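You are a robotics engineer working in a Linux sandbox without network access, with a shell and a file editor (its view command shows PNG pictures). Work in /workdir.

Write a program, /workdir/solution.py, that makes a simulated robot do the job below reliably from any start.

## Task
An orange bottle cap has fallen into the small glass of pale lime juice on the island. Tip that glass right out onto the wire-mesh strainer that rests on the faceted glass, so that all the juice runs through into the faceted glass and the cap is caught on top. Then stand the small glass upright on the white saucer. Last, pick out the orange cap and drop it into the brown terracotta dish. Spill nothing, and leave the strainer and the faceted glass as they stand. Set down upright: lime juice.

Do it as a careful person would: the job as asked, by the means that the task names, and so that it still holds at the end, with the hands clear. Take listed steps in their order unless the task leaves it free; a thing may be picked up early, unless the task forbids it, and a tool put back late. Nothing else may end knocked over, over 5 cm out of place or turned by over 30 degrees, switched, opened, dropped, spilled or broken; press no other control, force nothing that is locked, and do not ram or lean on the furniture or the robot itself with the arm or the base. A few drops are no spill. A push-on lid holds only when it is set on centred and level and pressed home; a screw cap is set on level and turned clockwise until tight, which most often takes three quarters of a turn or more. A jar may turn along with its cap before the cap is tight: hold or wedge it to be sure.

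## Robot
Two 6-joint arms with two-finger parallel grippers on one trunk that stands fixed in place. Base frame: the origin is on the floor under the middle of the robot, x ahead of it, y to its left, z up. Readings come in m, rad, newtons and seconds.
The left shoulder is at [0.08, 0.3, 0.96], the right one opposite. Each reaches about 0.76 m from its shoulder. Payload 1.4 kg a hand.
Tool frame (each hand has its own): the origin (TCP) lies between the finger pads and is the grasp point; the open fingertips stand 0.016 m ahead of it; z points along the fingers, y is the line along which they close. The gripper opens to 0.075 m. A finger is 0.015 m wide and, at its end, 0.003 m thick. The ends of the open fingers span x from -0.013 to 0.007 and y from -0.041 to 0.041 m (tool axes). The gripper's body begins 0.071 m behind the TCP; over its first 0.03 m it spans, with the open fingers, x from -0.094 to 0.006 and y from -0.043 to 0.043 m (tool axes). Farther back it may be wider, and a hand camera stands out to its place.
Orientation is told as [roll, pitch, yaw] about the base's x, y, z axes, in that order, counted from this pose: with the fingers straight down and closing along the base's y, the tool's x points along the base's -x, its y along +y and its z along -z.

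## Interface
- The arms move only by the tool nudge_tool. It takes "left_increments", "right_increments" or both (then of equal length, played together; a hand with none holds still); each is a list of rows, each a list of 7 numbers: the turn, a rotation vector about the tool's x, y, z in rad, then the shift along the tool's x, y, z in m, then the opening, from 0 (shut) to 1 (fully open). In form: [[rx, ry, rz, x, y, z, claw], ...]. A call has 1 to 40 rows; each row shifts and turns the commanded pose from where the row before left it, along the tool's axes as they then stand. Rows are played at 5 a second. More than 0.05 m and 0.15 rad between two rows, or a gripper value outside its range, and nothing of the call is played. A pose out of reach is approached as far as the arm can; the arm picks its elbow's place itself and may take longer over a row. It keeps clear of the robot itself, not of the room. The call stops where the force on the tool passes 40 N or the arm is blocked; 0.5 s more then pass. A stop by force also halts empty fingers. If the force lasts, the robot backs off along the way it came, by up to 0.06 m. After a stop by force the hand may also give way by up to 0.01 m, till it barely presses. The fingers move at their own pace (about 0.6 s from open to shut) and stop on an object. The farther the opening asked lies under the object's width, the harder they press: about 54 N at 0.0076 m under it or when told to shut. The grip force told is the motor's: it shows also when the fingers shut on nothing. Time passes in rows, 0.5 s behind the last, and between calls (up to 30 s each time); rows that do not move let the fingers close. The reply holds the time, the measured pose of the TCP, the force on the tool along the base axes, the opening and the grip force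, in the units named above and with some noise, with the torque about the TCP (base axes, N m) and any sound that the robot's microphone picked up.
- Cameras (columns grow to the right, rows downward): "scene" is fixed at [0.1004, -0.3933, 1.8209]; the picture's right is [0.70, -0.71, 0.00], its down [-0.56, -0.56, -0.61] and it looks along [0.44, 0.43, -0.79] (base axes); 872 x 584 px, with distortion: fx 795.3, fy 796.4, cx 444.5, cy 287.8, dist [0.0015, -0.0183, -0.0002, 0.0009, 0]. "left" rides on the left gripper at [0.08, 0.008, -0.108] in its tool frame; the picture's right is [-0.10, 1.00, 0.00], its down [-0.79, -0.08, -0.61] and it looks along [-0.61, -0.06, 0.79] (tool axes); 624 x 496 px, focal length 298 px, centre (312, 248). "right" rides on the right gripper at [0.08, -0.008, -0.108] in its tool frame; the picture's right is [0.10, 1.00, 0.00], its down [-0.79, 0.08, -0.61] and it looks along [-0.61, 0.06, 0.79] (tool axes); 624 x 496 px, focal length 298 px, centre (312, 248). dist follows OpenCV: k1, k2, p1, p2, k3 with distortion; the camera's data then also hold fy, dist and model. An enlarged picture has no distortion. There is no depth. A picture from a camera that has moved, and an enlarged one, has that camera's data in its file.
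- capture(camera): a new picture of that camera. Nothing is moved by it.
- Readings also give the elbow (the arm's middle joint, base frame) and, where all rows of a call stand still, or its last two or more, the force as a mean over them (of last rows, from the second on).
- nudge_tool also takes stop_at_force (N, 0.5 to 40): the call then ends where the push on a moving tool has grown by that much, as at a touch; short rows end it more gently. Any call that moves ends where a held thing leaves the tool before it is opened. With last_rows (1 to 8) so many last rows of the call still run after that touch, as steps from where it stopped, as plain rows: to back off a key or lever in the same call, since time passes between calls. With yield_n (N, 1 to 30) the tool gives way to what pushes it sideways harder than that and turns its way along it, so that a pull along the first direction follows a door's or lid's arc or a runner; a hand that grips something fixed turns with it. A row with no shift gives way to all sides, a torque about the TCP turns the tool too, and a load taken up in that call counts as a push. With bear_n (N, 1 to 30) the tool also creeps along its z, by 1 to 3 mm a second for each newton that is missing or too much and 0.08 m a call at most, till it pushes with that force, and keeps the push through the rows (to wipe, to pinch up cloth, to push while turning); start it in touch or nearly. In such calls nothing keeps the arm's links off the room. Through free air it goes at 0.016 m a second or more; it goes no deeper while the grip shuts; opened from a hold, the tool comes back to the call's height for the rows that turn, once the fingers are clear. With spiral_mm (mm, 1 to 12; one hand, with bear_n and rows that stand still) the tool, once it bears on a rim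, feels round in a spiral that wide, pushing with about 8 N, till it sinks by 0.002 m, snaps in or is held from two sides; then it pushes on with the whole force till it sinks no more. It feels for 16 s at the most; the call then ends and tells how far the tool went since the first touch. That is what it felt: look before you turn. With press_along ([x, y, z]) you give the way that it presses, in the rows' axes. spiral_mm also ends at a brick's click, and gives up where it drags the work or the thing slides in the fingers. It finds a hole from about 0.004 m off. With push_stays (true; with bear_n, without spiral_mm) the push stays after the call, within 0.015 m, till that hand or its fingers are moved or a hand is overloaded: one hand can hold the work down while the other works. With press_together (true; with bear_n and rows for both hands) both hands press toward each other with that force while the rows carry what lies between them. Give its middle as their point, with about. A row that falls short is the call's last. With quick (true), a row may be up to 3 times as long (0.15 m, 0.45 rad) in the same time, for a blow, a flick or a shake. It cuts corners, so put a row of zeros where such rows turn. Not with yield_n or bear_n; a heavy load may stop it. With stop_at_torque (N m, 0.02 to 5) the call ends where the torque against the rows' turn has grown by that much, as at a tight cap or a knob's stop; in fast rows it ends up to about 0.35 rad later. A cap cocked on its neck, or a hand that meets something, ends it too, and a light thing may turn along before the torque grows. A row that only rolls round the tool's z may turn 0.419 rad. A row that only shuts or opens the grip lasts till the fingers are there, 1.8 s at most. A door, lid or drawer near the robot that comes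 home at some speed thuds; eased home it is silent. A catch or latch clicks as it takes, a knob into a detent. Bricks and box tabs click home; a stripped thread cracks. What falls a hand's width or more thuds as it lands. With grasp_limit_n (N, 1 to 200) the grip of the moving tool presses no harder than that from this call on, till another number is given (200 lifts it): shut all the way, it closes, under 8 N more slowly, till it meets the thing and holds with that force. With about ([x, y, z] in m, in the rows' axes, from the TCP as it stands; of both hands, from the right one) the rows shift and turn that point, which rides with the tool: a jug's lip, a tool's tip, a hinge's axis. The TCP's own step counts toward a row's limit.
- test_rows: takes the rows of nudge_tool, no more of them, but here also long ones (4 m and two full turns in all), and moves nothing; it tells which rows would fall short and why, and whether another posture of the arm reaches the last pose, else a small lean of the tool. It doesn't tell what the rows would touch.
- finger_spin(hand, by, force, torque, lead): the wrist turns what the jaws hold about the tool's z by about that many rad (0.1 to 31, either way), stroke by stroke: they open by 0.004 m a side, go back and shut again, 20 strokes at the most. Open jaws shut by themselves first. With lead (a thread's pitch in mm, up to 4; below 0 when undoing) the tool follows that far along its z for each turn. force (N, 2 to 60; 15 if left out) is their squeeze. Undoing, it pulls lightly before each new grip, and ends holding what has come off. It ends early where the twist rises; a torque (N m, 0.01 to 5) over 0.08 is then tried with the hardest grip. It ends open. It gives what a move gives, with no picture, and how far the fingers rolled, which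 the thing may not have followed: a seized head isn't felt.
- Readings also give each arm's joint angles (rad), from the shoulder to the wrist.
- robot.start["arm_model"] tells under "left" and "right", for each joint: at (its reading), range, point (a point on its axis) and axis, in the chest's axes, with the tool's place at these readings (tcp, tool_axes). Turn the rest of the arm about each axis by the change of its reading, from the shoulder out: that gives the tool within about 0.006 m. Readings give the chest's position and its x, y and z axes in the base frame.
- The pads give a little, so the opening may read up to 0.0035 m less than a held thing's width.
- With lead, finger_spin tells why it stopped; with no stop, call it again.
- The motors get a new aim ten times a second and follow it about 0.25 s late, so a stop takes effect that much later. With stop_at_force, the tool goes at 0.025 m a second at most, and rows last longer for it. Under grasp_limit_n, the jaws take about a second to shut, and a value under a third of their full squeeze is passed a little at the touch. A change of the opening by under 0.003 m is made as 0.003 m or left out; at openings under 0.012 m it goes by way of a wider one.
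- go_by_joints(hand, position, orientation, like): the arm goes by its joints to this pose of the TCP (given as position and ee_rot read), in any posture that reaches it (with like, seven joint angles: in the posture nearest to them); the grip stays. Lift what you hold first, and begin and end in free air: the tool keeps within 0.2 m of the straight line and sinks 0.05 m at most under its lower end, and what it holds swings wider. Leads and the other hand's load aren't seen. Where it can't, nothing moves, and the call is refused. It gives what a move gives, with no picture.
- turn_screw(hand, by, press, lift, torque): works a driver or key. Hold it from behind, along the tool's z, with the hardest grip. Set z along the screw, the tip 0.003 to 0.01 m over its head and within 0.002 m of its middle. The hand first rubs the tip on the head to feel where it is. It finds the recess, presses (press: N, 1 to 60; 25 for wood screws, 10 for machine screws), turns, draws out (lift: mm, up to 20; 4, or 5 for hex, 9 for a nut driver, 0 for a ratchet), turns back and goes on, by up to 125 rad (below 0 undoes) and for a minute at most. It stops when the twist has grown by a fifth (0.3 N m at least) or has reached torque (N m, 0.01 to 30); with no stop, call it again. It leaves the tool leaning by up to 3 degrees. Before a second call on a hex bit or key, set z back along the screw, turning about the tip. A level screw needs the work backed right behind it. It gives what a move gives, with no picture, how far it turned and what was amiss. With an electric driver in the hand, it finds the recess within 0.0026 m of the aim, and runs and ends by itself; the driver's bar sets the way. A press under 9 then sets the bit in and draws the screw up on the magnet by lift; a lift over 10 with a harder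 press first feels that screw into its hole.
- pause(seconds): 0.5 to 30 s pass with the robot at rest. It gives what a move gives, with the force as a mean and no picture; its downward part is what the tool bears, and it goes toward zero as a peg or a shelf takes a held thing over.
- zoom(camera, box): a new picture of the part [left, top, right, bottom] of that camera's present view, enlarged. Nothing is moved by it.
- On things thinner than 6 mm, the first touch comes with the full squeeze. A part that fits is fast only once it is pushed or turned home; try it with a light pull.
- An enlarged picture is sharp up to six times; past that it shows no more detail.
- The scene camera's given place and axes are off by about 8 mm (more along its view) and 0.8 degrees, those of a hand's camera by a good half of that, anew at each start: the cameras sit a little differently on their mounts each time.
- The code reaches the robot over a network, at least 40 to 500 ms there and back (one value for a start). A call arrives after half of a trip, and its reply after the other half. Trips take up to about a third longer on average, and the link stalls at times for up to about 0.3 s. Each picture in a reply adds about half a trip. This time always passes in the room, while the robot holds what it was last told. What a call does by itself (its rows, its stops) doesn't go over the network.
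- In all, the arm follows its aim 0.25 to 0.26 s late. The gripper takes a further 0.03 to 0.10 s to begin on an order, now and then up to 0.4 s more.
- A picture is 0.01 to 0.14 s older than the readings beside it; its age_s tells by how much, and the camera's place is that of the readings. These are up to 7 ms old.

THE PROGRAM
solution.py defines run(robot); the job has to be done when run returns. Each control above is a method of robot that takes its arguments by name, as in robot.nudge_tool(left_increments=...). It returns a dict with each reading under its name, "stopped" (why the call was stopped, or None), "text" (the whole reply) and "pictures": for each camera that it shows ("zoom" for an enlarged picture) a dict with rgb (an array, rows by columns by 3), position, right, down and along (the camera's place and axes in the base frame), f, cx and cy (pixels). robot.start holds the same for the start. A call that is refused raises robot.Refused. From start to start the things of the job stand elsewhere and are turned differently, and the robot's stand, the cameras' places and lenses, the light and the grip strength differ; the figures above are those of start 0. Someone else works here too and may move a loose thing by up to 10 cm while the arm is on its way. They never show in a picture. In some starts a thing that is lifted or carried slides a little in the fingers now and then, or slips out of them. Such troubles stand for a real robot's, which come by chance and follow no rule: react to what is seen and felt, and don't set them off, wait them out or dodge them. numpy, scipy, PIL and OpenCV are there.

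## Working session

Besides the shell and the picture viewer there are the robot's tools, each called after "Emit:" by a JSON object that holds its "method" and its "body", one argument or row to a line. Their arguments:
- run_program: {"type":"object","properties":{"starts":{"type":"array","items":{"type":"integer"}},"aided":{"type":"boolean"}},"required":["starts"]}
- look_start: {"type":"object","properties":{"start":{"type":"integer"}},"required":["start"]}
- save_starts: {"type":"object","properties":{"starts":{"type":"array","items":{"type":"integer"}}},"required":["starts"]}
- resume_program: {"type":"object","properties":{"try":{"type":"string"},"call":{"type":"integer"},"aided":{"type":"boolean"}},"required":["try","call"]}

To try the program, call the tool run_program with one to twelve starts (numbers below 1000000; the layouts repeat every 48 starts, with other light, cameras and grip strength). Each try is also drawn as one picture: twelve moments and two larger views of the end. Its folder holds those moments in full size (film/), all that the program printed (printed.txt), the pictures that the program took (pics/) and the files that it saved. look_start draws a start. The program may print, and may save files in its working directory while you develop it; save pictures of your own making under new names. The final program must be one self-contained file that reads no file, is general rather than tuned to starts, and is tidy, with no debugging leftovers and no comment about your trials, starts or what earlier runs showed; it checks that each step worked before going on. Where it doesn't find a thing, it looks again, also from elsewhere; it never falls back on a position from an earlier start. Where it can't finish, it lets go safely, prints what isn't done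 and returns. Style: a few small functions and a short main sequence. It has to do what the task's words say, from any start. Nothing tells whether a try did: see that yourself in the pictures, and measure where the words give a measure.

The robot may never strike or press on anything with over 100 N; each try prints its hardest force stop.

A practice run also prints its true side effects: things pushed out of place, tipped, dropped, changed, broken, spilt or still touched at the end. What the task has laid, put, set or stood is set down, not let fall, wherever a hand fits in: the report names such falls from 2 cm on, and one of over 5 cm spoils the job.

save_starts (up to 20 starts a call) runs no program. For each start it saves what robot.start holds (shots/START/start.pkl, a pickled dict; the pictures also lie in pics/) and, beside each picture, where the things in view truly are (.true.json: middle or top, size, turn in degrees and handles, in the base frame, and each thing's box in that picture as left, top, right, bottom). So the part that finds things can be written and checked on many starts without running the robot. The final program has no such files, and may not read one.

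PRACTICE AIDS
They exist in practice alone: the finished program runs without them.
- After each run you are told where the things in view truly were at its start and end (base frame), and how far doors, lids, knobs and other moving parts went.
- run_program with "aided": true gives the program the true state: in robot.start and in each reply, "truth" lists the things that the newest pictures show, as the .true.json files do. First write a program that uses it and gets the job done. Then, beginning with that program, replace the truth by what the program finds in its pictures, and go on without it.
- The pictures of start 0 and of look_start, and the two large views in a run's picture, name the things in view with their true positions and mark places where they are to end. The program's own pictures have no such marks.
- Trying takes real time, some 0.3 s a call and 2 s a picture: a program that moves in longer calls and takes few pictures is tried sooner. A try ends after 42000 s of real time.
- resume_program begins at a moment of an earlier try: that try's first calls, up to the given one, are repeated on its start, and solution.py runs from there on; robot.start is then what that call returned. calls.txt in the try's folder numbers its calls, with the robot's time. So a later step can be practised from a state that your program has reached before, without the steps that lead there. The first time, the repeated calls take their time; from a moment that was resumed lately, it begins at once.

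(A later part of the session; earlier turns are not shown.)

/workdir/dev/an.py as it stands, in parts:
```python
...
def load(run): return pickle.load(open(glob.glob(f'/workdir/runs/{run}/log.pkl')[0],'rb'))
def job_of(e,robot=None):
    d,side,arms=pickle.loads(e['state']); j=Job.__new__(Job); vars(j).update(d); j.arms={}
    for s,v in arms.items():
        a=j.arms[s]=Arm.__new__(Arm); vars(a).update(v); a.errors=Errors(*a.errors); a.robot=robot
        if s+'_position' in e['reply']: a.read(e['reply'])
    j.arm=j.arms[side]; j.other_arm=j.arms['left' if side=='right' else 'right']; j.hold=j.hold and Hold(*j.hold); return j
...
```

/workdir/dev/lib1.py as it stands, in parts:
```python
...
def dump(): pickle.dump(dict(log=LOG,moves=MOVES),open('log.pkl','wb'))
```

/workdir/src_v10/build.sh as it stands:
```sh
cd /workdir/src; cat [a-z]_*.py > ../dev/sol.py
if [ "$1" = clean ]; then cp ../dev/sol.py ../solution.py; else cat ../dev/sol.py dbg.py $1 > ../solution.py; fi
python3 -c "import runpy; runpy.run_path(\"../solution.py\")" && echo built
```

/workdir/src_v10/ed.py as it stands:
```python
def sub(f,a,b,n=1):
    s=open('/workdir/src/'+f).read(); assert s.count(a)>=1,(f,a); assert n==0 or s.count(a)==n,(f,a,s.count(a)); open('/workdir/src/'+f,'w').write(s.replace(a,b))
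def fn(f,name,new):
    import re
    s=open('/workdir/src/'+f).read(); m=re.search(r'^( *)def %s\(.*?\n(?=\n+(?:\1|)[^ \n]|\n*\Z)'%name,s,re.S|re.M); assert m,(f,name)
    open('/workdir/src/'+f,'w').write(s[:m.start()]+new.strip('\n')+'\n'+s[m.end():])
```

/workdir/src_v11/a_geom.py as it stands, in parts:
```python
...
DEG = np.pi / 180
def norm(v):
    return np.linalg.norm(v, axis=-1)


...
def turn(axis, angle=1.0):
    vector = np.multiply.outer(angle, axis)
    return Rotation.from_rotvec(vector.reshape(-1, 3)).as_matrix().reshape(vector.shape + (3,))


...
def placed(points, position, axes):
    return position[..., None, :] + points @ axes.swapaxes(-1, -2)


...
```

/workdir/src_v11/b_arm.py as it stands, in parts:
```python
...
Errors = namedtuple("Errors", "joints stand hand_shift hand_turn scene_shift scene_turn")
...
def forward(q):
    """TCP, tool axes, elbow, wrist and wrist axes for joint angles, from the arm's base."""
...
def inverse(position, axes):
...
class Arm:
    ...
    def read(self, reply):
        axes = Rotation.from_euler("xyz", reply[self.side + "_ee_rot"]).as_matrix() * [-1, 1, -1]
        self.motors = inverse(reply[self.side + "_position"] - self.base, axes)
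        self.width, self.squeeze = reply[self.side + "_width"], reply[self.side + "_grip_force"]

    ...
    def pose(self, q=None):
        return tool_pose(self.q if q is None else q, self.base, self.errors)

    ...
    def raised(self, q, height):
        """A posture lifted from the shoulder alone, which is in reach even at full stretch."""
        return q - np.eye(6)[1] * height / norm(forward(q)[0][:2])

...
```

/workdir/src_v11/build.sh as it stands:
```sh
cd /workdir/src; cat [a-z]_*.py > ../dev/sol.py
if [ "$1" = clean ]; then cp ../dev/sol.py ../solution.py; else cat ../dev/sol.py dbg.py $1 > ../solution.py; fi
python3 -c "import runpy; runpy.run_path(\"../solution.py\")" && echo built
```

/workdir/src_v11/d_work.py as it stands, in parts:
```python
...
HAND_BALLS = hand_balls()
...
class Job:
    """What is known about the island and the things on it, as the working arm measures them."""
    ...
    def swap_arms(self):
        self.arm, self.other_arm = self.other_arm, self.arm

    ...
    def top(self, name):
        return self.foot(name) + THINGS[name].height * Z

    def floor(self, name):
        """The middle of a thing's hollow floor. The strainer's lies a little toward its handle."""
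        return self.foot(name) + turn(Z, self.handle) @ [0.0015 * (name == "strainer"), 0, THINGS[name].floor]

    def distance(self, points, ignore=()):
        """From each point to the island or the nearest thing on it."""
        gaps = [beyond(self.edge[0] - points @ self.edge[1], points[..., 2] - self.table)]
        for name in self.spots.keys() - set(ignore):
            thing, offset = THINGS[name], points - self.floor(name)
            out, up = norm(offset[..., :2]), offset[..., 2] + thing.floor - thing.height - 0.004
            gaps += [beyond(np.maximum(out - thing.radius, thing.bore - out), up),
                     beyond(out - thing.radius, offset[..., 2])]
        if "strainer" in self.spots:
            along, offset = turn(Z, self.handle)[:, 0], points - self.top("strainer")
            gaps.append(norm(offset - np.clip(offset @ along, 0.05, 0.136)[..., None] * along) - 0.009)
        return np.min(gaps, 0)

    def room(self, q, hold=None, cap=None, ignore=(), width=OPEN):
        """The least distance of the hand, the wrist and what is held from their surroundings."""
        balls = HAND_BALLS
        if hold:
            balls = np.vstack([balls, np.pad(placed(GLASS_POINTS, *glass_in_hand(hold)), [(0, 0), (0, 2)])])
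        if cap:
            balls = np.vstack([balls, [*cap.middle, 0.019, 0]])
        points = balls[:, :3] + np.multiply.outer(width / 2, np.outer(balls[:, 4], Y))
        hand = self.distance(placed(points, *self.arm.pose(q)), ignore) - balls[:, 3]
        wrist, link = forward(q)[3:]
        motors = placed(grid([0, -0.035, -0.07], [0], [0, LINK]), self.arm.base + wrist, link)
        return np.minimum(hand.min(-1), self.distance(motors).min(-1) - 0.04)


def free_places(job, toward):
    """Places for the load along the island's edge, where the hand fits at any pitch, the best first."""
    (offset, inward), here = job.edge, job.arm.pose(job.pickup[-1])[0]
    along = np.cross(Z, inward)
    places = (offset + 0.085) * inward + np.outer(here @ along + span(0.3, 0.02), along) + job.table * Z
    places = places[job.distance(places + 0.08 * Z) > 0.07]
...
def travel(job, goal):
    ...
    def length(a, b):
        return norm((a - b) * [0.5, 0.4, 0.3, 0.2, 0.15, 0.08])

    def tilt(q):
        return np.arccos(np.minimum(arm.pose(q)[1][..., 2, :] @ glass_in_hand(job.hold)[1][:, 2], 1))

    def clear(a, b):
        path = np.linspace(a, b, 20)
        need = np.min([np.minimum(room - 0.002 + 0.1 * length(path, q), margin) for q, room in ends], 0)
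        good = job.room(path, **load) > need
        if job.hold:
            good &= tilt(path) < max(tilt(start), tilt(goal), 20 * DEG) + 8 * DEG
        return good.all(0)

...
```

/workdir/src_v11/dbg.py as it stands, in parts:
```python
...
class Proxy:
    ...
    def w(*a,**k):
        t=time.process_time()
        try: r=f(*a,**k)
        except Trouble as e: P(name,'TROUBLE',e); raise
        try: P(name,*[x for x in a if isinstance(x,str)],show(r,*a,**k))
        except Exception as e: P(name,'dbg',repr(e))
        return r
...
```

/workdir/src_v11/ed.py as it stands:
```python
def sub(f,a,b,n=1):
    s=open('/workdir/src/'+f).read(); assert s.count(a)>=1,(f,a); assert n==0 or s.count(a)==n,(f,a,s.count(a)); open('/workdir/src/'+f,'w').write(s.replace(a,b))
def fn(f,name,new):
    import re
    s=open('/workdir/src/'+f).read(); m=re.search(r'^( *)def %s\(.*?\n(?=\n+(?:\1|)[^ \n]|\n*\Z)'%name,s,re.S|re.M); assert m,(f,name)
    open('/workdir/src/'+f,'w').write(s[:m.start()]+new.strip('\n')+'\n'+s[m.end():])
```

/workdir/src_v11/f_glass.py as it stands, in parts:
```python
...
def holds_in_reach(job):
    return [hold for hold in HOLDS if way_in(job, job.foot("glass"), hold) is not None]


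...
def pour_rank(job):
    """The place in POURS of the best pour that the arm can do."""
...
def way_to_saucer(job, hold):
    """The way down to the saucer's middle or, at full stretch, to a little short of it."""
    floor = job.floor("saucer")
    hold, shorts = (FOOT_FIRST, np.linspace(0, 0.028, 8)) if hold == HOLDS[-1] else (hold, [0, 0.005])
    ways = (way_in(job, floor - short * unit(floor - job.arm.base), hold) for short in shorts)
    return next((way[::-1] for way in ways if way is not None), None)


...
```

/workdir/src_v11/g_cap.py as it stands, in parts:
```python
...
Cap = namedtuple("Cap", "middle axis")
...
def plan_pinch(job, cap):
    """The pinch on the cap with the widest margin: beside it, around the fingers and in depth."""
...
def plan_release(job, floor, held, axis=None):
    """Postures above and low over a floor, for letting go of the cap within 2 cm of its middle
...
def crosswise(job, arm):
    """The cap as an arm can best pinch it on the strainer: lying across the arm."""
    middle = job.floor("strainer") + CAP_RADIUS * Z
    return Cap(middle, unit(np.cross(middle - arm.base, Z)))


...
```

```bash
cd /workdir/src; cat c_view.py e_look.py; cat dbg.py; cat ../dev/t11.py ../dev/an.py
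```

```text
# ------------------------------------------------------------------ pictures

# Each thing: its radius and height, those of its hollow's floor, the layer of a picture in which
# it stands out, and the points whose outline is looked for, counted from the middle of its top.
Thing = namedtuple("Thing", "radius height bore floor layer shape")
THINGS = {
    "saucer": Thing(0.075, 0.019, 0.04, 0.006, "white", circles((0.0749, 0))),
    "strainer": Thing(0.045, 0.089, 0.03, 0.0615, "dark", circles((0.0407, 0))),
    "glass": Thing(0.03, 0.0715, 0.02, 0.006, "dark", circles((0.0275, 0))),
    "dish": Thing(0.047, 0.036, 0.037, 0.006, "brown", circles((0.0455, 0.0025), (0.047, 0), (0.041, -0.035))),
}
LINE_LAYERS = "dark", "light", "warm"
BEARINGS = span(np.pi, 0.5 * DEG)
FINGERTIPS = np.array([[0.006, -0.039, 0.015], [0.006, 0.039, 0.015]])
HANDLE = np.array([(x, side * (0.0046 + 0.025 * x), 0.003)
                   for x in np.linspace(0.056, 0.136, 14) for side in (-1, 1)])


class View:
    """A picture and the calibrated pose of its camera."""

    def __init__(self, arm, camera, box=None):
        reply = arm.robot.zoom(camera=camera, box=box) if box else arm.robot.capture(camera=camera)
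        self.arm, self.camera = arm, camera
        self.data = reply["pictures"]["zoom" if box else camera]
        red, green, blue = np.moveaxis(self.data["rgb"].astype(np.float32), -1, 0)
        self.size = np.array(red.shape[::-1])
        self.layers = {"dark": -green / 25, "light": green / 25, "warm": (red - blue) / 10,
                       "white": (blue - 0.85 * red) / 12, "brown": (red - 1.3 * green) / 20,
                       "beige": (2 * red - 1.5 * blue) / 50,
                       "orange": np.minimum((red - 1.3 * green) / 16, (green - 1.1 * blue) / 22)}
        self.mount = np.array(self.data["position"])
        self.mount_axes = np.column_stack([self.data[key] for key in ("right", "down", "along")])
        if camera != "scene":
            position, axes = forward(arm.motors)[:2]
            self.mount, self.mount_axes = (self.mount - arm.base - position) @ axes, axes.T @ self.mount_axes
        self.joints = arm.q - arm.errors.joints
        self.correct(arm.errors)

    def correct(self, errors):
        if self.camera == "scene":
            self.place = self.mount + errors.scene_shift
            self.axes = turn(errors.scene_turn) @ self.mount_axes
        else:
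            self.tool = position, axes = tool_pose(self.joints + errors.joints, self.arm.base, errors)
            self.place = position + axes @ (self.mount + errors.hand_shift)
            self.axes = axes @ turn(errors.hand_turn) @ self.mount_axes

    def local(self, points):
        return (points - self.place) @ self.axes

    def pixels(self, points):
        local, data = self.local(points).astype(np.float32), self.data
        x, y = np.moveaxis(local[..., :2] / np.maximum(local[..., 2:], 0.01), -1, 0)
        if "dist" in data:
            k1, k2, p1, p2, k3 = map(float, data["dist"])
            r2 = np.minimum(x * x + y * y, 2)
            k = 1 + r2 * (k1 + r2 * (k2 + r2 * k3)) + 2 * (p1 * y + p2 * x)
            x, y = x * k + p2 * r2, y * k + p1 * r2
        column, row = data["cx"] + data["f"] * x, data["cy"] + data.get("fy", data["f"]) * y
        return np.stack([column, row], -1).astype(np.float32)

    def ray(self, pixel):
        return unit(self.axes @ [pixel[0] - self.data["cx"], pixel[1] - self.data["cy"], self.data["f"]])

    def level(self, ray, height):
        """Where a ray from the camera comes down to a height."""
        return self.place + ray * (height - self.place[2]) / min(ray[2], -0.01)

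    def scale(self, point):
        return self.data["f"] / norm(point - self.place)

    def shows(self, point):
        pixel = self.pixels(point)
        return (pixel > 0).all() and (pixel < self.size).all() and unit(self.place - point)[2] > 0.2

    def zoom(self, point, radius):
        """A new, enlarged picture of the surroundings of a point."""
        share = np.clip(2 * radius * self.data["f"] / self.local(point)[2] / self.size[1], 1 / 6, 1)
        corner = np.clip(self.pixels(point) - share * self.size / 2, 0, (1 - share) * self.size)
        return View(self.arm, self.camera, [int(v) for v in (*corner, *(corner + share * self.size))])

    def contrast(self, layer, points, normals, step):
        """From 0 to 1, how clearly a thin line or an edge runs through each set of points."""
        scale = self.scale(points.reshape(-1, 3)[::7].mean(0))
        image = cv2.GaussianBlur(self.layers[layer], (0, 0), max(0.6 * step * scale, 0.0005 * scale, 0.5))
        gap = max(0.002 + step / 2, 1.5 / scale) * normals

        def at(offset):
            parts = np.array_split(self.pixels(points + offset), len(points) // 30000 + 1)
            return np.vstack([cv2.remap(image, part, None, cv2.INTER_LINEAR, borderValue=np.nan) for part in parts])

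        line = layer in LINE_LAYERS
        rise = np.fmax(at(0) - np.maximum(at(-gap), at(gap)) if line else at(-gap / 2) - at(gap / 2), 0)
        return (rise / (1 + rise)).mean(-1)

    def grain(self, point, blur):
        """Which way lines and edges run at each pixel, as the cosine and sine of twice their angle."""
        scale = self.scale(point)
        down, right = np.gradient(cv2.GaussianBlur(self.layers["light"], (0, 0), 0.0004 * scale), 1000 / scale)
        field = np.dstack([down**2 - right**2, -2 * down * right]) / (down**2 + right**2 + 0.005)[..., None]
        return cv2.GaussianBlur(field, (0, 0), blur * scale)

    def outline(self, thing, centre):
        """The points of a thing's outline from here, their normals, and the axes of the line of sight."""
        ray = unit(centre - self.place)
        side = unit(np.cross(ray, Z))
        frame = np.array([side, np.cross(ray, side), ray])
        normals = circles((1, 0), count=48) @ frame
        return thing.shape[(thing.shape @ normals.T).argmax(0)], normals, frame

    def glimpse(self, thing, centre):
        """The score of the clearest stretch of a thing's outline, the rest of which may be hidden."""
        outline, normals, _ = self.outline(thing, centre)
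        stretches = np.add.outer(np.arange(len(outline)), np.arange(14)) % len(outline)
        return self.contrast(thing.layer, centre + outline[stretches], normals[stretches], 0.001).max()

    def match(self, thing, centre, reach, depth=0.0):
        """The score and place of a thing's best outline near a centre: within `reach` at the
        same height or, given a `depth`, across the line of sight and that far along it."""
        outline, normals, frame = self.outline(thing, centre)
        stretch = norm(centre - self.place) / thing.radius
        for step in (0.002, 0.0007, 0.0002):
            shifts = grid(span(reach, step), span(reach, step), span(depth, step * stretch))
            centres = centre + (shifts @ frame if depth else shifts)
            scores = self.contrast(thing.layer, centres[:, None] + outline, normals, step)
            centre, reach = centres[scores.argmax()], 1.5 * step
            depth = min(depth, reach * stretch)
        return scores.max(), centre

    def wires(self, rim, angles):
        """How clearly the strainer's handle shows at each bearing from the rim that it rests on."""
        turns = turn(Z, angles)
        return np.max([sum(self.contrast(layer, placed(HANDLE + aside * Y, rim, turns), turns[:, None, :, 1], 0.001)
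                           for layer in ("dark", "light")) for aside in span(0.004, 0.002)], 0)

    def orange_patch(self, point, reach):
        """The corners of the cap-sized orange patch nearest to a point, or None if none is in reach."""
        def offset(hull):
            place = self.level(self.ray(hull.mean(0)), point[2])
            return norm(place - point) if 0.00025 < cv2.contourArea(hull) / self.scale(place)**2 < 0.002 else np.inf

        scale = self.scale(point)
        mask = cv2.GaussianBlur(self.layers["orange"], (0, 0), max(0.0002 * scale, 0.5)) > 1
        mask = cv2.morphologyEx(mask.astype(np.uint8), cv2.MORPH_CLOSE, None, iterations=int(0.0015 * scale) + 1)
        contours = cv2.findContours(mask, cv2.RETR_LIST, cv2.CHAIN_APPROX_SIMPLE)[0]
        hulls = [cv2.convexHull(contour)[:, 0] for contour in contours if len(contour) > 8]
        return min((hull for hull in hulls if offset(hull) < reach), key=offset, default=None)


# ------------------------------------------------------------------ finding things

def lookalike(job, view, name, place):
    """Whether an outline belongs to another thing. The saucer has a ring as wide as the glass's rim."""
    def taken(other):
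        if (name, other) == ("glass", "saucer"):
            return norm(view.level(place - view.place, job.floor(other)[2]) - job.floor(other)) < 0.008
        return (name, other) != ("saucer", "glass") and norm(place - job.top(other)) < 0.05

    return any(taken(other) for other in job.spots if other != name)


def candidates(job, view, name):
    """The likeliest places of a thing in a view. Glassware far from the saucer is less likely the job's."""
    thing = THINGS[name]
    middles, reach = ([job.top(name)], 0.2) if name in job.spots else (list(BASES.values()), 0.8)
    tiles = [tile for tile in grid(span(0.25, 0.1) + 0.58, span(0.6, 0.1) - 0.05, [job.table + thing.height])
             if norm(tile - middles).min() < reach and view.local(tile)[2] > 0.1]
    found = [view.match(thing, view.match(thing, tile, 0.052)[1], 0.004, 0.04) for tile in tiles]
    if name in ("strainer", "glass"):
        found = [(score - 3 * max(norm(place - job.top("saucer")) - 0.5, 0), place) for score, place in found]
    return [place for score, place in sorted(found, key=lambda match: -match[0])[:3] if score > 0.12]


def search(job, view, name):
    """Look for a thing in a view and note its spot. Just where it stood before, a faint outline will do.
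    Gives a sighting: close-up, name, place in it."""
    thing = THINGS[name]
    for place in candidates(job, view, name):
        if view.shows(place) and not lookalike(job, view, name, place):
            close = view.zoom(place, 0.15 if name == "strainer" else 0.1)
            score, place = close.match(thing, place, 0.006, 0.04)
            if name in job.spots and not job.loose:
                score += 0.2 * (norm(np.cross(unit(place - close.place), job.top(name) - place)) < 0.003)
            if name == "strainer":
                score += np.interp(close.wires(place, BEARINGS).max(), [0.16, 0.17, 0.4, 0.7], [-1, 0, 0, 0.12])
            if score > 0.36:
                job.spots[name] = close.level(place - close.place, job.table + thing.height) * [1, 1, 0]
                job.spots[name] = close.level(place - close.place, job.top(name)[2]) * [1, 1, 0]
                return close, name, close.local(place)
    return None


def look_around(job, likely):
    """One view after another: the scene camera's, then the free hand's from several sides."""
    withdraw(job)
    yield View(job.arm, "scene")
    if job.hold:
        travel(job, job.arm.raised(job.pickup[-1], 0.06) + np.eye(6)[0] * 0.3 * job.arm.rest[0])
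        yield View(job.arm, "scene")
    else:
        for count, point in enumerate([*likely, *likely, *grid([0.48, 0.66], [-0.35, -0.1, 0.15], [job.table])]):
            travel(job, viewpoint(job, [point], LOOKOUTS[count % 3]))
            yield View(job.arm, job.arm.side)


def close_ups(job, point, radius):
    """Look at a point with the scene camera, and with the hand's from either side."""
    views = [View(job.arm, "scene").zoom(point, radius)]
    for side in (1, -1):
        travel(job, viewpoint(job, [point], (0, 0.4, 1.1, 0.7, 0.4 * side, -1.6 * side), 0.4))
        views.append(View(job.arm, job.arm.side).zoom(point, radius))
    return views


def locate(job, name):
    for view in look_around(job, [job.top(name)] if name in job.spots else []):
        if sighting := search(job, view, name):
            if (name, view.camera) == ("glass", "scene"):
                job.scene = view
            return sighting
    job.loose |= job.calibrated and job.emptied and name == "glass"
    raise Trouble(f"the {name} is nowhere to be seen")


def still_there(job, name):
    """Whether a thing shows where it is thought to be. From the fixed camera, a glimpse of it will do."""
    thing, top = THINGS[name], job.top(name)
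    for camera in ("scene", job.arm.side):
        view = View(job.arm, camera)
        if view.shows(top):
            view = view.zoom(top, 0.1)
            if view.match(thing, top, 0.002, 0.004)[0] > 0.25 or camera == "scene" and view.glimpse(thing, top) > 0.45:
                return True
    return False


def survey(job):
    """Find again whatever no longer shows where it stood."""
    withdraw(job)
    view = View(job.arm, "scene")
    for name in list(job.spots):
        if view.match(THINGS[name], job.top(name), 0.002, 0.004)[0] < 0.3:
            locate(job, name)


def approach(job, name, plan):
    """Go to the start of the postures planned at a thing, and plan anew if it has been moved.
    The empty hand, which starts lowest, comes and goes from above, clear of wherever that may be."""
    arm, rise = job.arm, 0 if job.hold or job.cap else 0.05
    for _ in range(3):
        way, before = plan(), job.spots[name]
        if way is None:
            raise Trouble(f"the {name} is out of reach")
        travel(job, arm.raised(way[0], rise))
        arm.settle(way[0], 0.003, 3)
        if still_there(job, name):
            return way
        arm.settle(arm.raised(way[0], rise), 0.01)
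        locate(job, name)
        if norm(job.spots[name] - before) < 0.004:
            travel(job, way[0])
            return way
    raise Trouble(f"the {name} does not stay put")


def fingertip_rays(views):
    """Towards the open fingertips, in camera axes: they alone are dark in every picture."""
    view = views[0]
    brightest = np.max([each.data["rgb"][..., 1] for each in views], 0)
    rays = []
    for column, row in view.pixels(placed(FINGERTIPS, *view.tool)).astype(int) - [50, 40]:
        window = brightest[row:row + 80, column:column + 100]
        patches = cv2.connectedComponents(cv2.threshold(window, 0, 1, cv2.THRESH_BINARY_INV | cv2.THRESH_OTSU)[1])[1]
        rows, columns = np.nonzero(patches == np.bincount(patches[patches > 0]).argmax())
        rays.append(view.ray((column + columns[rows <= rows.min() + 1].mean(), row + rows.min())) @ view.axes)
    return np.array(rays)


def adjust(job, sightings, hand_view, tips=None):
    """Fit the errors, the island's height and the things' places to (view, name, seen) sightings."""
    names, views = list(job.spots), {hand_view, *(view for view, _, _ in sightings)}
    usual = np.concatenate(USUAL_ERRORS)

    def misfit(x):
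        *errors, rest = np.split(x, np.cumsum([len(part) for part in USUAL_ERRORS]))
        job.arm.errors, job.table = Errors(*errors), rest[0]
        job.spots = {name: np.r_[xy, 0] for name, xy in zip(names, rest[1:].reshape(-1, 2))}
        for view in views:
            view.correct(job.arm.errors)
        parts = []
        for view, name, seen in sightings:
            expected = view.local(job.top(name))
            parts += [(unit(expected) * norm(seen) - seen) / 0.0005, [(norm(expected) / norm(seen) - 1) / 0.01]]
        if tips is not None:
            parts += list((unit(hand_view.local(placed(FINGERTIPS, *hand_view.tool))) - tips) / 0.002)
        gaps = np.concatenate(parts)
        softened = np.sign(gaps) * np.sqrt(4 * np.log1p(gaps**2 / 4))
        return np.r_[softened, x[:len(usual)] / usual, (job.table - USUAL_HEIGHT) / 0.015]

    guess = np.concatenate([*job.arm.errors, [job.table], *(job.spots[name][:2] for name in names)])
    return misfit(least_squares(misfit, guess, x_scale=0.01, ftol=1e-4).x)


def find_edge(job, views):
    """The island's near edge. From in front of the island, its outline is the slab's lower side."""
    offset, angle = grid(np.arange(0.1, 0.65, 0.003), span(50 * DEG, 0.7 * DEG)).T
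    axes = turn(Z, angle)
    nearest = np.min([axes[..., 0] @ spot for spot in job.spots.values()], 0) - offset
    offset, axes = (part[(nearest > 0.02) & (nearest < 0.22)] for part in (offset, axes))
    line = placed(grid([0], span(0.45, 0.02), [job.table]), offset[:, None] * axes[..., 0], axes)
    scores = sum(view.contrast("beige", line - SLAB * Z * (axes[..., 0] @ view.place < offset)[:, None, None],
                               -axes[:, None, :, 0], 0.005) for view in views)
    job.edge = offset[scores.argmax()], axes[scores.argmax(), :, 0]


def sight(job, view, name, reach):
    """A list with the sighting of a thing near its expected place, or an empty one."""
    view.correct(job.arm.errors)
    if view.shows(job.top(name)):
        score, place = view.match(THINGS[name], job.top(name), reach, reach + 0.005)
        if score > 0.38:
            return [(view, name, view.local(place))]
    return []


def calibrate(job):
    """Find the things, and measure the arm's and the cameras' errors against them."""
    if not job.calibrated:
        job.spots, job.table, job.arm.errors = {}, USUAL_HEIGHT, NO_ERRORS
    job.calibrated = False
    fixed = [locate(job, name) for name in THINGS]
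    job.scene, views, sightings = View(job.arm, "scene"), [], []
    for like in LOOKOUTS:
        travel(job, viewpoint(job, [job.top(name) for name in ("strainer", *THINGS)], like))
        views.append(View(job.arm, job.arm.side))
        for names, reach in (("strainer", "saucer", "dish"), 0.05 if len(sightings) < 6 else 0.02), (["glass"], 0.02):
            sightings += [each for name in names for each in sight(job, views[-1], name, reach)]
            adjust(job, fixed + sightings, views[0])
    tips = fingertip_rays(views)
    adjust(job, fixed + sightings, views[0], tips)
    sightings = [each for view in views for name in THINGS for each in sight(job, view, name, 0.006)]
    misfit = adjust(job, fixed + sightings, views[0], tips)
    if len(sightings) < 8 or np.percentile(abs(misfit), 80) > 2.2:
        raise Trouble("the cameras do not agree on where things stand")
    job.scene.correct(job.arm.errors)
    find_edge(job, [job.scene, *views])
    views += [view for view, name, _ in fixed if name == "strainer"]
    job.handle = BEARINGS[np.argmax(sum(view.wires(job.top("strainer"), BEARINGS) for view in views))]
    job.calibrated = True


def choose_arm(job, worth, bonus):
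    """Change over to the other arm if its worth for what comes next is higher by over the bonus."""
    job.swap_arms()
    other = worth()
    job.swap_arms()
    if other > worth() + bonus:
        withdraw(job)
        job.swap_arms()
        job.arm.errors = Errors(*job.arm.errors[:-2], *job.other_arm.errors[-2:])
        calibrate(job)




# ======== dev only
import pickle, traceback, time, sys
np.set_printoptions(precision=1, suppress=True, linewidth=200)
LOG=[]; TR={}; JOB=[]; OUT=open('dbg.txt','w'); NCALL=[0,0.0]
def P(*a): print('[%d %.0fs]'%tuple(NCALL),*a,file=OUT,flush=True)
def plain(o): return {a:tuple(b) if isinstance(b,tuple) else b for a,b in vars(o).items() if a not in('arm','arms','other_arm','scene','robot')}
class Proxy:
    def __init__(s,r): s._r=r; TR.update({x['name']:x for x in r.start.get('truth') or []})
    def __getattr__(s,n):
        f=getattr(s._r,n)
        if n in('start','Refused'): return f
        def g(**k):
            r=f(**k); NCALL[0]+=1; NCALL[1]=r.get('t',NCALL[1]); T={x['name']:x for x in r.get('truth') or []}; TR.update(T)
            j=JOB[0]; st=[fr.name for fr in traceback.extract_stack() if fr.name not in('w','g','run','<module>','send','__init__')][-4:]
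            extra=[l for l in r['text'].split('\n') if not l.startswith(('left','right','chest','t:')) and 'so far' not in l and 'stopped in' not in l]
            if n=='nudge_tool' and (r['stopped'] or extra): P('REPLY',r['stopped'],extra,st)
            LOG.append(dict(n=NCALL[0],call=n,kw=k,t=NCALL[1],truth=T,stack=st,reply={a:b for a,b in r.items() if a not in('truth','text')},
              state=pickle.dumps((plain(j),j.arm.side,{k_:plain(m) for k_,m in j.arms.items()}))))
            return r
        return g
_init=Job.__init__
def init(s,r): JOB.append(s); _init(s,r); s.arms={'left':s.other_arm,'right':s.arm}
Job.__init__=init
def wrap(name,show=lambda r,*a,**k:r):
    f=globals()[name]
    def w(*a,**k):
        t=time.process_time()
        try: r=f(*a,**k)
        except Trouble as e: P(name,'TROUBLE',e); raise
        try: P(name,*[x for x in a if isinstance(x,str)],show(r,*a,**k))
        except Exception as e: P(name,'dbg',repr(e))
        return r
    globals()[name]=w
def capinfo(c,j):
    o='at %s axis %d el %d'%((c.middle-j.foot('strainer'))*1e3,bearing(c.axis)/DEG%180,np.arcsin(abs(c.axis[2]))/DEG)
    if 'bottle cap' in TR: t=TR['bottle cap']; o+=' true %s axis %d tilt %d'%((np.array(t['centre'])-TR['faceted glass']['centre']+0.045*Z)*1e3,(t['yaw']+90)%180,t['tilt'])
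    return o
def pininfo(p,j,c):
    R=j.arm.pose(p.q)[1]; return '%s margin %.1f w %.1f held %s pitch %d tilt %d skew %d'%(j.arm.side,p.margin*1e3,p.width*1e3,p.held.middle*1e3,np.arcsin(-R[2,2])/DEG,np.arcsin(R[2,1])/DEG,np.arccos(abs(R[:,1]@c.axis))/DEG)
def holdinfo(h,j):
    f,A=glass_in_hand(h); p,R=j.arm.pose(); g=TR.get('lime juice glass'); o='%d %.0f %.0f (was %d %.0f) fit %s %d'%(h.pitch/DEG,h.height*1e3,h.ahead*1e3,j.hold.pitch/DEG,j.hold.height*1e3,((f+0.036*A[:,2])*1e3).round()[[0,2]],np.arccos(R[2]@A[:,2])/DEG)
    if g: o+=' true %s %d'%(((np.array(g['centre'])-TR['faceted glass']['centre']+0.045*Z+j.foot('strainer')-p)@R*1e3).round()[[0,2]],g['tilt'])
    return o
def fallinfo(r,*a):
    j=JOB[0]; o='tilt %d toward %d'%(np.arccos(r[1][2,2])/DEG,bearing(r[1][:,2])/DEG); g=TR.get('lime juice glass')
    if g: c=np.array(g['centre'])-TR['faceted glass']['centre']+0.045*Z+j.foot('strainer'); o+=' true tilt %d err %s guess err %s'%(g['tilt'],(r[0]+0.005*r[1][:,2]-c)*1e3,(a[2]-c)*1e3)
    return o
def rightinfo(w,j):
    p,R=j.arm.pose(w[-2]); a=R@glass_in_hand(j.hold)[1][:,2]; return 'at %s tilt %d toward %d'%(p*1e3,np.arccos(min(a[2],1))/DEG,bearing(a)/DEG)
for n_,s_ in dict(fit_glass=fallinfo,plan_righting=rightinfo,gauge_hold=holdinfo,still_there=None,take_glass=lambda r,j,*a,**k:(round(j.hold.pitch/DEG),j.arm.width),set_down=None,put_aside=None,strain_juice=None,stand_on_saucer=None,pour_rank=None,recover=None,
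  hand_over=None,line_up=lambda r,j,c,q:round((j.arm.pose(r)[0]-j.arm.pose(q)[0])@j.arm.pose(q)[1][:,1]*1e3,1),take_cap=lambda r,j:j.arm.width,release_cap=None,measure_cap=lambda r,j,*a:capinfo(r,j),plan_pinch=pininfo,spot_cap=lambda r,j,*a:(r-j.foot('strainer'))*1e3,
  search=lambda r,*a:bool(r),adjust=lambda r,j,s,*a:(len(s),float(abs(r).max().round(1)),float(r.std().round(2))),
  calibrate=lambda r,j:(j.arm.side,str(np.concatenate(j.arm.errors)*1000),'%.4f edge %.3f %d hdl %d'%(j.table,j.spots['glass']@j.edge[1]-j.edge[0],bearing(j.edge[1])/DEG,j.handle/DEG))).items():
    if n_ in globals(): wrap(n_,*([s_] if s_ else []))
for k_,f_ in STEPS.items(): STEPS[k_]=globals()[f_.__name__]
_run=run
def run(robot):
    try: _run(Proxy(robot))
    except Exception: P('CRASH',' '.join(traceback.format_exc().split())[-330:]); print('CRASH',traceback.format_exc().strip().split('\n')[-1])
    pickle.dump(LOG,open('log.pkl','wb'))
from an import *
np.set_printoptions(precision=2)
L=load('072_start1117'); j=job_of(L[143]); j.arm.read(L[142]['reply']); arm=j.arm
rows=np.array(L[143]['kw']['right_increments']); p,R=forward(arm.motors)[:2]; off=arm.q-arm.motors; Q=[arm.q]
for r in rows:
    p=p+R@r[3:6]; R=R@turn(r[:3]); Q.append(inverse(p,R)+off)
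for i,q in enumerate(Q[:15]):
    b=HAND_BALLS; pts=placed(b[:,:3]+0.0375*np.outer(b[:,4],Y),*arm.pose(q)); d=j.distance(pts)-b[:,3]; k=d.argmin()
    print(i,q,'room %.0f'%(j.room(q)*1e3),'ball',k,'of',len(b),'camera-rim',((pts[-1]-j.top('strainer'))*1e3).round())
import sys,pickle,glob
from sol import *
np.set_printoptions(precision=1, suppress=True, linewidth=200)
def load(run): return pickle.load(open(glob.glob(f'/workdir/runs/{run}/log.pkl')[0],'rb'))
def job_of(e,robot=None):
    d,side,arms=pickle.loads(e['state']); j=Job.__new__(Job); vars(j).update(d); j.arms={}
    for s,v in arms.items():
        a=j.arms[s]=Arm.__new__(Arm); vars(a).update(v); a.errors=Errors(*a.errors); a.robot=robot
        if s+'_position' in e['reply']: a.read(e['reply'])
    j.arm=j.arms[side]; j.other_arm=j.arms['left' if side=='right' else 'right']; j.hold=j.hold and Hold(*j.hold); return j
class Rep:
    def __init__(s,e): s.e=e
    def capture(s,**k): return s.e['reply']
    zoom=capture
def view_of(e,j=None):
    j0=job_of(e,Rep(e)); v=View(j0.arm,e['kw']['camera'],e['kw'].get('box'))
    if j: v.correct(j.arm.errors)
    return v
def trace(run,a=0,b=9999):
    L=load(run); TR={}
    for i,e in enumerate(L):
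        TR.update(e['truth']); j=job_of(e)
        if not a<=e['n']<=b or e['call'] in('capture','zoom') or 'strainer' not in j.spots or 'faceted glass' not in TR: continue
        if i+1<len(L): j.arm.slack=job_of(L[i+1]).arm.slack
        F=np.array(TR['faceted glass']['centre'])-0.045*Z; p,R=j.arm.pose(); T=e['truth']; o='%d %.0fs %s w%.1f'%(e['n'],e['t'],'/'.join(x[:6] for x in e['stack'][-2:]),j.arm.width*1e3)
        if 'lime juice glass' in T:
            g=T['lime juice glass']; o+=' G %s tilt %d'%(((g['centre']-F)*1e3).round().astype(int),g['tilt'])
            if j.hold:
                f,A=glass_in_hand(j.hold); c=p+R@(f+0.036*A[:,2])-j.foot('strainer')
                o+=' err %s %d'%(((g['centre']-F-c)*1e3).round().astype(int),g['tilt']-round(np.arccos(R[2]@A[:,2])/DEG))
        if 'bottle cap' in T: o+=' cap %s %d'%(((T['bottle cap']['centre']-F)*1e3).round().astype(int),T['bottle cap']['tilt'])
        print(o)
if __name__=='__main__': trace(sys.argv[1],*map(int,sys.argv[2:]))
```

```bash
cd /workdir/dev; ls -d ../runs/*/log.pkl | wc -l; ls -d ../runs/0[67]*/log.pkl | cut -d/ -f3 | cut -c1-3 | sort | uniq -c; df -h /workdir | tail -1
cat > scan.py <<'E'
from an import *
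import os,collections
for d in sorted(glob.glob('/workdir/runs/%s*/log.pkl'%sys.argv[1])):
    run=d.split('/')[-2]; L=load(run); worst=collections.OrderedDict()
    for i,e in enumerate(L):
        if e['call']!='nudge_tool' or i==0: continue
        j=job_of(e)
        if not j.calibrated or j.arm.side+'_increments' not in e['kw']: continue
        if j.cap: j.cap=Cap(*j.cap)
        arm=j.arm; arm.read(L[i-1]['reply'])
        rows=np.array(e['kw'][arm.side+'_increments']); p,R=forward(arm.motors)[:2]; off=arm.q-arm.motors; Q=[arm.q]
        for r in rows:
            for _ in range(3): p=p+R@r[3:6]/3; Q.append(inverse(p,R@turn(r[:3]*(_+1)/3))+off)
            R=R@turn(r[:3])
        Q=np.array(Q); b=HAND_BALLS; pts=placed(b[:,:3]+arm.width/2*np.outer(b[:,4],Y),*arm.pose(Q))
        st='/'.join(e['stack']); ign=['glass'] if ('take_glass' in st or 'set_down' in st) else []
        dd=j.distance(pts,ign)-b[:,3]
        nf=int((b[:,4]!=0).sum())
        for nm,sl in (('finger',slice(0,nf)),('body',slice(nf,None))):
            m=dd[:,sl].min()
            if m<(0.002 if nm=='body' else -0.003): worst[(st,nm)]=min(worst.get((st,nm),(1,0)),(m,e['n']))
    for (st,nm),(m,n) in worst.items(): print(run,n,st,nm,'%.0f'%(m*1e3))
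E
(python3 scan.py 07 > s1.txt &  python3 scan.py 063 > s2.txt; wait); cat s1.txt s2.txt | wc -l; cat s1.txt s2.txt | awk '{print $3,$4}' | sort | uniq -c | sort -rn | head -30;  cat s1.txt s2.txt | sort -k5 -n | head -40
```

```text
202
      1 060
      1 061
     12 062
     12 063
      1 066
      2 067
      1 068
      1 069
      1 070
     12 071
     12 072
/dev/vda        252G   32G   50G  40% /
0Traceback (most recent call last):
  File "/workdir/dev/scan.py", line 10, in <module>
    arm=j.arm; arm.read(L[i-1]['reply'])
               ~~~~~~~~^^^^^^^^^^^^^^^^^
  File "/workdir/dev/sol.py", line 149, in read
    axes = Rotation.from_euler("xyz", reply[self.side + "_ee_rot"]).as_matrix() * [-1, 1, -1]
                                      ~~~~~^^^^^^^^^^^^^^^^^^^^^^^
KeyError: 'right_ee_rot'
Traceback (most recent call last):
  File "/workdir/dev/scan.py", line 10, in <module>
    arm=j.arm; arm.read(L[i-1]['reply'])
               ~~~~~~~~^^^^^^^^^^^^^^^^^
  File "/workdir/dev/sol.py", line 149, in read
    axes = Rotation.from_euler("xyz", reply[self.side + "_ee_rot"]).as_matrix() * [-1, 1, -1]
                                      ~~~~~^^^^^^^^^^^^^^^^^^^^^^^
KeyError: 'right_ee_rot'
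```

```bash
cd /workdir/dev; sed -i "s/arm.read(L\[i-1\]\['reply'\])/arm.read(next(x['reply'] for x in L[i-1::-1] if 'right_ee_rot' in x['reply']))/" scan.py
(python3 scan.py 07 > s1.txt &  python3 scan.py 063 > s2.txt; wait); cat s1.txt s2.txt | wc -l; cat s1.txt s2.txt | awk '{print $3,$4}' | sort | uniq -c | sort -rn | head -30;  cat s1.txt s2.txt | sort -k5 -n | head -40
```

```text
42
     10 take_cap/lower/follow/play finger
      7 move_cap/release_cap/follow/play body
      5 attempt/move_cap/release_cap/play body
      3 set_down/lower/follow/play body
      3 release_cap/withdraw/travel/play body
      2 move_cap/release_cap/settle/play body
      2 move_cap/approach/travel/play body
      2 attempt/move_cap/release_cap/grip body
      1 take_cap/lower/settle/play finger
      1 stand_on_saucer/stand_glass/set_down/play body
      1 spot_fallen/withdraw/travel/play body
      1 right_glass/travel/settle/play body
      1 right_glass/set_down/lower/play body
      1 move_cap/release_cap/follow/play finger
      1 attempt/right_glass/set_down/play body
      1 approach/travel/settle/play body
072_start1117 142 attempt/move_cap/release_cap/play body -28
072_start1117 144 release_cap/withdraw/travel/play body -25
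072_start1117 135 approach/travel/settle/play body -23
072_start1112 146 attempt/move_cap/release_cap/play body -21
072_start1117 140 move_cap/release_cap/follow/play body -21
072_start1112 144 move_cap/release_cap/follow/play body -19
072_start1117 143 attempt/move_cap/release_cap/grip body -19
072_start1112 147 attempt/move_cap/release_cap/grip body -15
072_start1112 148 release_cap/withdraw/travel/play body -14
072_start1112 141 move_cap/approach/travel/play body -13
071_start1100 275 take_cap/lower/follow/play finger -7
072_start1113 330 take_cap/lower/follow/play finger -7
071_start1080 264 take_cap/lower/follow/play finger -6
072_start1100 253 take_cap/lower/follow/play finger -6
063_start1079 163 set_down/lower/follow/play body -5
063_start1080 190 take_cap/lower/follow/play finger -5
072_start1117 134 move_cap/approach/travel/play body -5
063_start1070 150 move_cap/release_cap/follow/play body -4
063_start1071 192 take_cap/lower/follow/play finger -4
063_start1078 205 move_cap/release_cap/follow/play body -4
071_start1100 276 take_cap/lower/settle/play finger -4
071_start1106 201 take_cap/lower/follow/play finger -4
072_start1113 217 spot_fallen/withdraw/travel/play body -4
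072_start1115 190 take_cap/lower/follow/play finger -4
063_start1070 150 move_cap/release_cap/follow/play finger -3
071_start1105 147 take_cap/lower/follow/play finger -3
072_start1113 216 attempt/right_glass/set_down/play body -3
072_start1119 178 take_cap/lower/follow/play finger -3
063_start1079 166 stand_on_saucer/stand_glass/set_down/play body -2
072_start1111 152 move_cap/release_cap/follow/play body -2
072_start1113 214 right_glass/set_down/lower/play body -1
072_start1114 156 move_cap/release_cap/follow/play body -1
063_start1071 202 move_cap/release_cap/settle/play body -0
063_start1076 188 release_cap/withdraw/travel/play body -0
063_start1077 148 move_cap/release_cap/settle/play body -0
063_start1078 209 attempt/move_cap/release_cap/play body 1
072_start1113 213 set_down/lower/follow/play body 1
072_start1114 159 attempt/move_cap/release_cap/play body 1
063_start1076 186 attempt/move_cap/release_cap/play body 2
071_start1094 170 set_down/lower/follow/play body 2
```

```bash
cd /workdir; cp -r src src_v12; cd src; PYTHONPATH=. python3 - <<'E'
from ed import *
sub('b_arm.py','''        return q - np.eye(6)[1] * height / norm(forward(q)[0][:2])''','''        return q - np.multiply.outer(height / norm(forward(q)[0][..., :2]), np.eye(6)[1])''')
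sub('d_work.py','''        return np.minimum(hand.min(-1), self.distance(motors).min(-1) - 0.04)
''','''        return np.minimum(hand.min(-1), self.distance(motors).min(-1) - 0.04)

    def headroom(self, q):
        """How near the hand's body and camera come to the strainer's handle as they rise from a posture."""
        balls = HAND_BALLS[HAND_BALLS[:, 4] == 0]
        low, high = (placed(balls[:, :3], *self.arm.pose(each)) for each in (q, self.arm.raised(q, 0.08)))
        return (self.handle_distance(np.linspace(low, high, 6)) - balls[:, 3]).min((0, -1))
''')
sub('d_work.py','''    def distance(self, points, ignore=()):''','''    def handle_distance(self, points):
        along, offset = turn(Z, self.handle)[:, 0], points - self.top("strainer")
        return norm(offset - np.clip(offset @ along, 0.05, 0.136)[..., None] * along) - 0.009

    def distance(self, points, ignore=()):''')
sub('d_work.py','''            along, offset = turn(Z, self.handle)[:, 0], points - self.top("strainer")
            gaps.append(norm(offset - np.clip(offset @ along, 0.05, 0.136)[..., None] * along) - 0.009)
''','''            gaps.append(self.handle_distance(points))
''')
E
cd ../dev; cat > t12.py <<'E'
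from an import *
for run,n in (('072_start1117',134),('072_start1112',141)):
    L=load(run); j=job_of(L[n-1]); j.cap=Cap(*j.cap); arm=j.arm
    way=plan_release(j,j.floor('dish'),j.cap)
    print(run,'dish-strainer',(j.spots['dish']-j.spots['strainer'])*1e3,'handle',j.handle/DEG)
    if way is None: print(None); continue
    for q in np.linspace(way[1],way[0],8):
        b=HAND_BALLS; pts=placed(b[:,:3]+0.021*np.outer(b[:,4],Y),*arm.pose(q)); d=j.distance(pts)-b[:,3]; k=d.argmin()
        print('  room %.0f'%(j.room(q,width=0.042)*1e3),'ball',k,'camera-rim',((pts[-1]-j.top('strainer'))*1e3).round(),'hdl %.0f'%((j.handle_distance(pts)-b[:,3]).min()*1e3))
E
cd ../src; sh build.sh; cd ../dev; python3 t12.py
```

```text
built
072_start1117 dish-strainer [ 66.3 211.9   0. ] handle 113.0
  room 6 ball 122 camera-rim [-34.  86. -63.] hdl 8
  room 4 ball 118 camera-rim [-34.  86. -55.] hdl 4
  room 2 ball 119 camera-rim [-34.  86. -48.] hdl 2
  room -3 ball 119 camera-rim [-34.  86. -40.] hdl -3
  room -3 ball 119 camera-rim [-35.  86. -32.] hdl -3
  room -9 ball 120 camera-rim [-35.  86. -25.] hdl -9
  room -12 ball 122 camera-rim [-35.  85. -17.] hdl -12
  room -20 ball 122 camera-rim [-35.  85.  -9.] hdl -20
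072_start1112 dish-strainer [  6.9 278.9   0. ] handle 111.5
  room 6 ball 122 camera-rim [-55. 128. -63.] hdl 25
  room 14 ball 122 camera-rim [-55. 128. -55.] hdl 19
  room 15 ball 119 camera-rim [-55. 128. -47.] hdl 15
  room 10 ball 122 camera-rim [-55. 128. -39.] hdl 10
  room 2 ball 122 camera-rim [-55. 128. -31.] hdl 2
  room -6 ball 122 camera-rim [-56. 128. -23.] hdl -6
  room -13 ball 122 camera-rim [-56. 127. -14.] hdl -13
  room -20 ball 122 camera-rim [-56. 127.  -6.] hdl -20
```

```bash
cd /workdir; cp src_v12/b_arm.py src_v12/d_work.py src/; cd src; sh build.sh; cp ../dev/sol.py ../dev/sol_old.py; PYTHONPATH=. python3 - <<'E'
from ed import *
sub('d_work.py','''        """From each point to the island or the nearest thing on it."""''','''        """From each point to the island or the nearest thing on it. The space under the strainer's
        handle counts as taken, for a hand could not rise from there."""''')
sub('d_work.py','''            along, offset = turn(Z, self.handle)[:, 0], points - self.top("strainer")
''','''            along, offset = turn(Z, self.handle)[:, 0], points - self.top("strainer")
            offset[..., 2] = np.maximum(offset[..., 2], 0)
''')
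E
sh build.sh; cd ../dev; cat > t13.py <<'E'
from an import *
import sol, sol_old
seen={}
for d in sorted(glob.glob('/workdir/runs/0*/log.pkl'))[::-1]:
    run=d.split('/')[-2]
    try: n=int(run.split('start')[1].split('_')[0])
    except Exception: continue
    if n%48 in seen: continue
    try:
        L=load(run); e=next(e for e in L if 'approach' in e['stack']); j=job_of(e); assert len(j.spots)==4
    except Exception as ex: continue
    seen[n%48]=(run,dict(spots=j.spots,table=j.table,edge=j.edge,handle=j.handle),{s:tuple(a.errors) for s,a in j.arms.items()},e['reply'].__class__({k:v for k,v in next(x['reply'] for x in L if 'right_ee_rot' in x['reply']).items() if k!='pictures'}))
print(len(seen),sorted(set(range(48))-set(seen))); pickle.dump(seen,open('layouts.pkl','wb'))
E
python3 t13.py
```

```text
built
built
41 [27, 30, 31, 32, 34, 41, 42]
```

```bash
cd /workdir/dev; cat > t14.py <<'E'
import pickle,sys,numpy as np, sol, sol_old
seen=pickle.load(open('layouts.pkl','rb')); part=int(sys.argv[1])
class R: pass
for k in sorted(seen)[part::2]:
    run,d,errs,reply=seen[k]; out=[]
    for S in (sol_old,sol):
        r=R(); r.start=reply; j=S.Job(r); vars(j).update({a:(dict(b) if a=='spots' else b) for a,b in d.items()})
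        for a in (j.arm,j.other_arm): a.errors=S.Errors(*errs[a.side])
        o=[]
        for _ in range(2):
            p=S.plan_pinch(j,S.crosswise(j,j.arm)); w=S.plan_release(j,j.floor('dish'),p.held)
            h=None
            if w: P,A=j.arm.pose(w[1]); h=round((P+A@p.held.middle-j.floor('dish'))[2]*1e3)
            o.append((S.pour_rank(j),len(S.holds_in_reach(j)),sum(S.way_to_saucer(j,x) is not None for x in S.HOLDS),round(p.margin*1e3),h)); j.swap_arms()
        out.append(o)
    print(k,run,out[0],'' if out[0]==out[1] else '-> %s'%out[1],flush=True)
E
export OMP_NUM_THREADS=1; (python3 t14.py 0 > s1.txt & python3 t14.py 1 > s2.txt; wait); cat s1.txt s2.txt | wc -l; cat s1.txt s2.txt | grep -- '->'
```

```text
41
20 063_start1076 [(0, 13, 5, 6, 25), (10, 0, 0, 2, 25)] -> [(0, 13, 5, 6, 26), (10, 0, 0, 2, 25)]
45 049_start1005 [(0, 13, 5, 6, 35), (0, 11, 0, 6, 25)] -> [(0, 13, 5, 6, 31), (0, 11, 0, 6, 25)]
13 072_start1117 [(0, 13, 5, 6, 31), (0, 13, 1, 6, 25)] -> [(0, 13, 5, 6, 36), (0, 13, 1, 6, 25)]
25 052_start1033 [(0, 13, 5, 6, 42), (0, 6, 0, 6, 25)] -> [(0, 13, 5, 6, 42), (0, 6, 0, 5, 25)]
28 034_start124 [(6, 13, 5, 0, 50), (0, 13, 0, 4, 25)] -> [(6, 13, 5, 0, 51), (0, 13, 0, 4, 25)]
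33 017_start33 [(0, 13, 5, 5, 40), (10, 0, 0, 0, 25)] -> [(0, 13, 5, 5, 41), (10, 0, 0, 0, 25)]
```

```bash
cd /workdir/src; PYTHONPATH=. python3 - <<'E'
from ed import *
sub('d_work.py','''        path = np.linspace(a, b, 20)
        need = np.min([np.minimum(room - 0.002 + 0.1 * length(path, q), margin) for q, room in ends], 0)
        good = job.room(path, **load) > need
''','''        path = np.linspace(a, b, 40)
        good = job.room(path, **load) > np.min([need(length(path, q), room) for q, room in ends], 0)
''')
sub('d_work.py','''    def tilt(q):''','''    def need(away, room):
        """The room asked for grows with the way from an end that has little."""
        return np.minimum(np.interp(away, [0, 0.03], [room, max(room, 0)]) - 0.002 + 0.1 * away, margin)

    def tilt(q):''')
E
sh build.sh
```

```text
built
```

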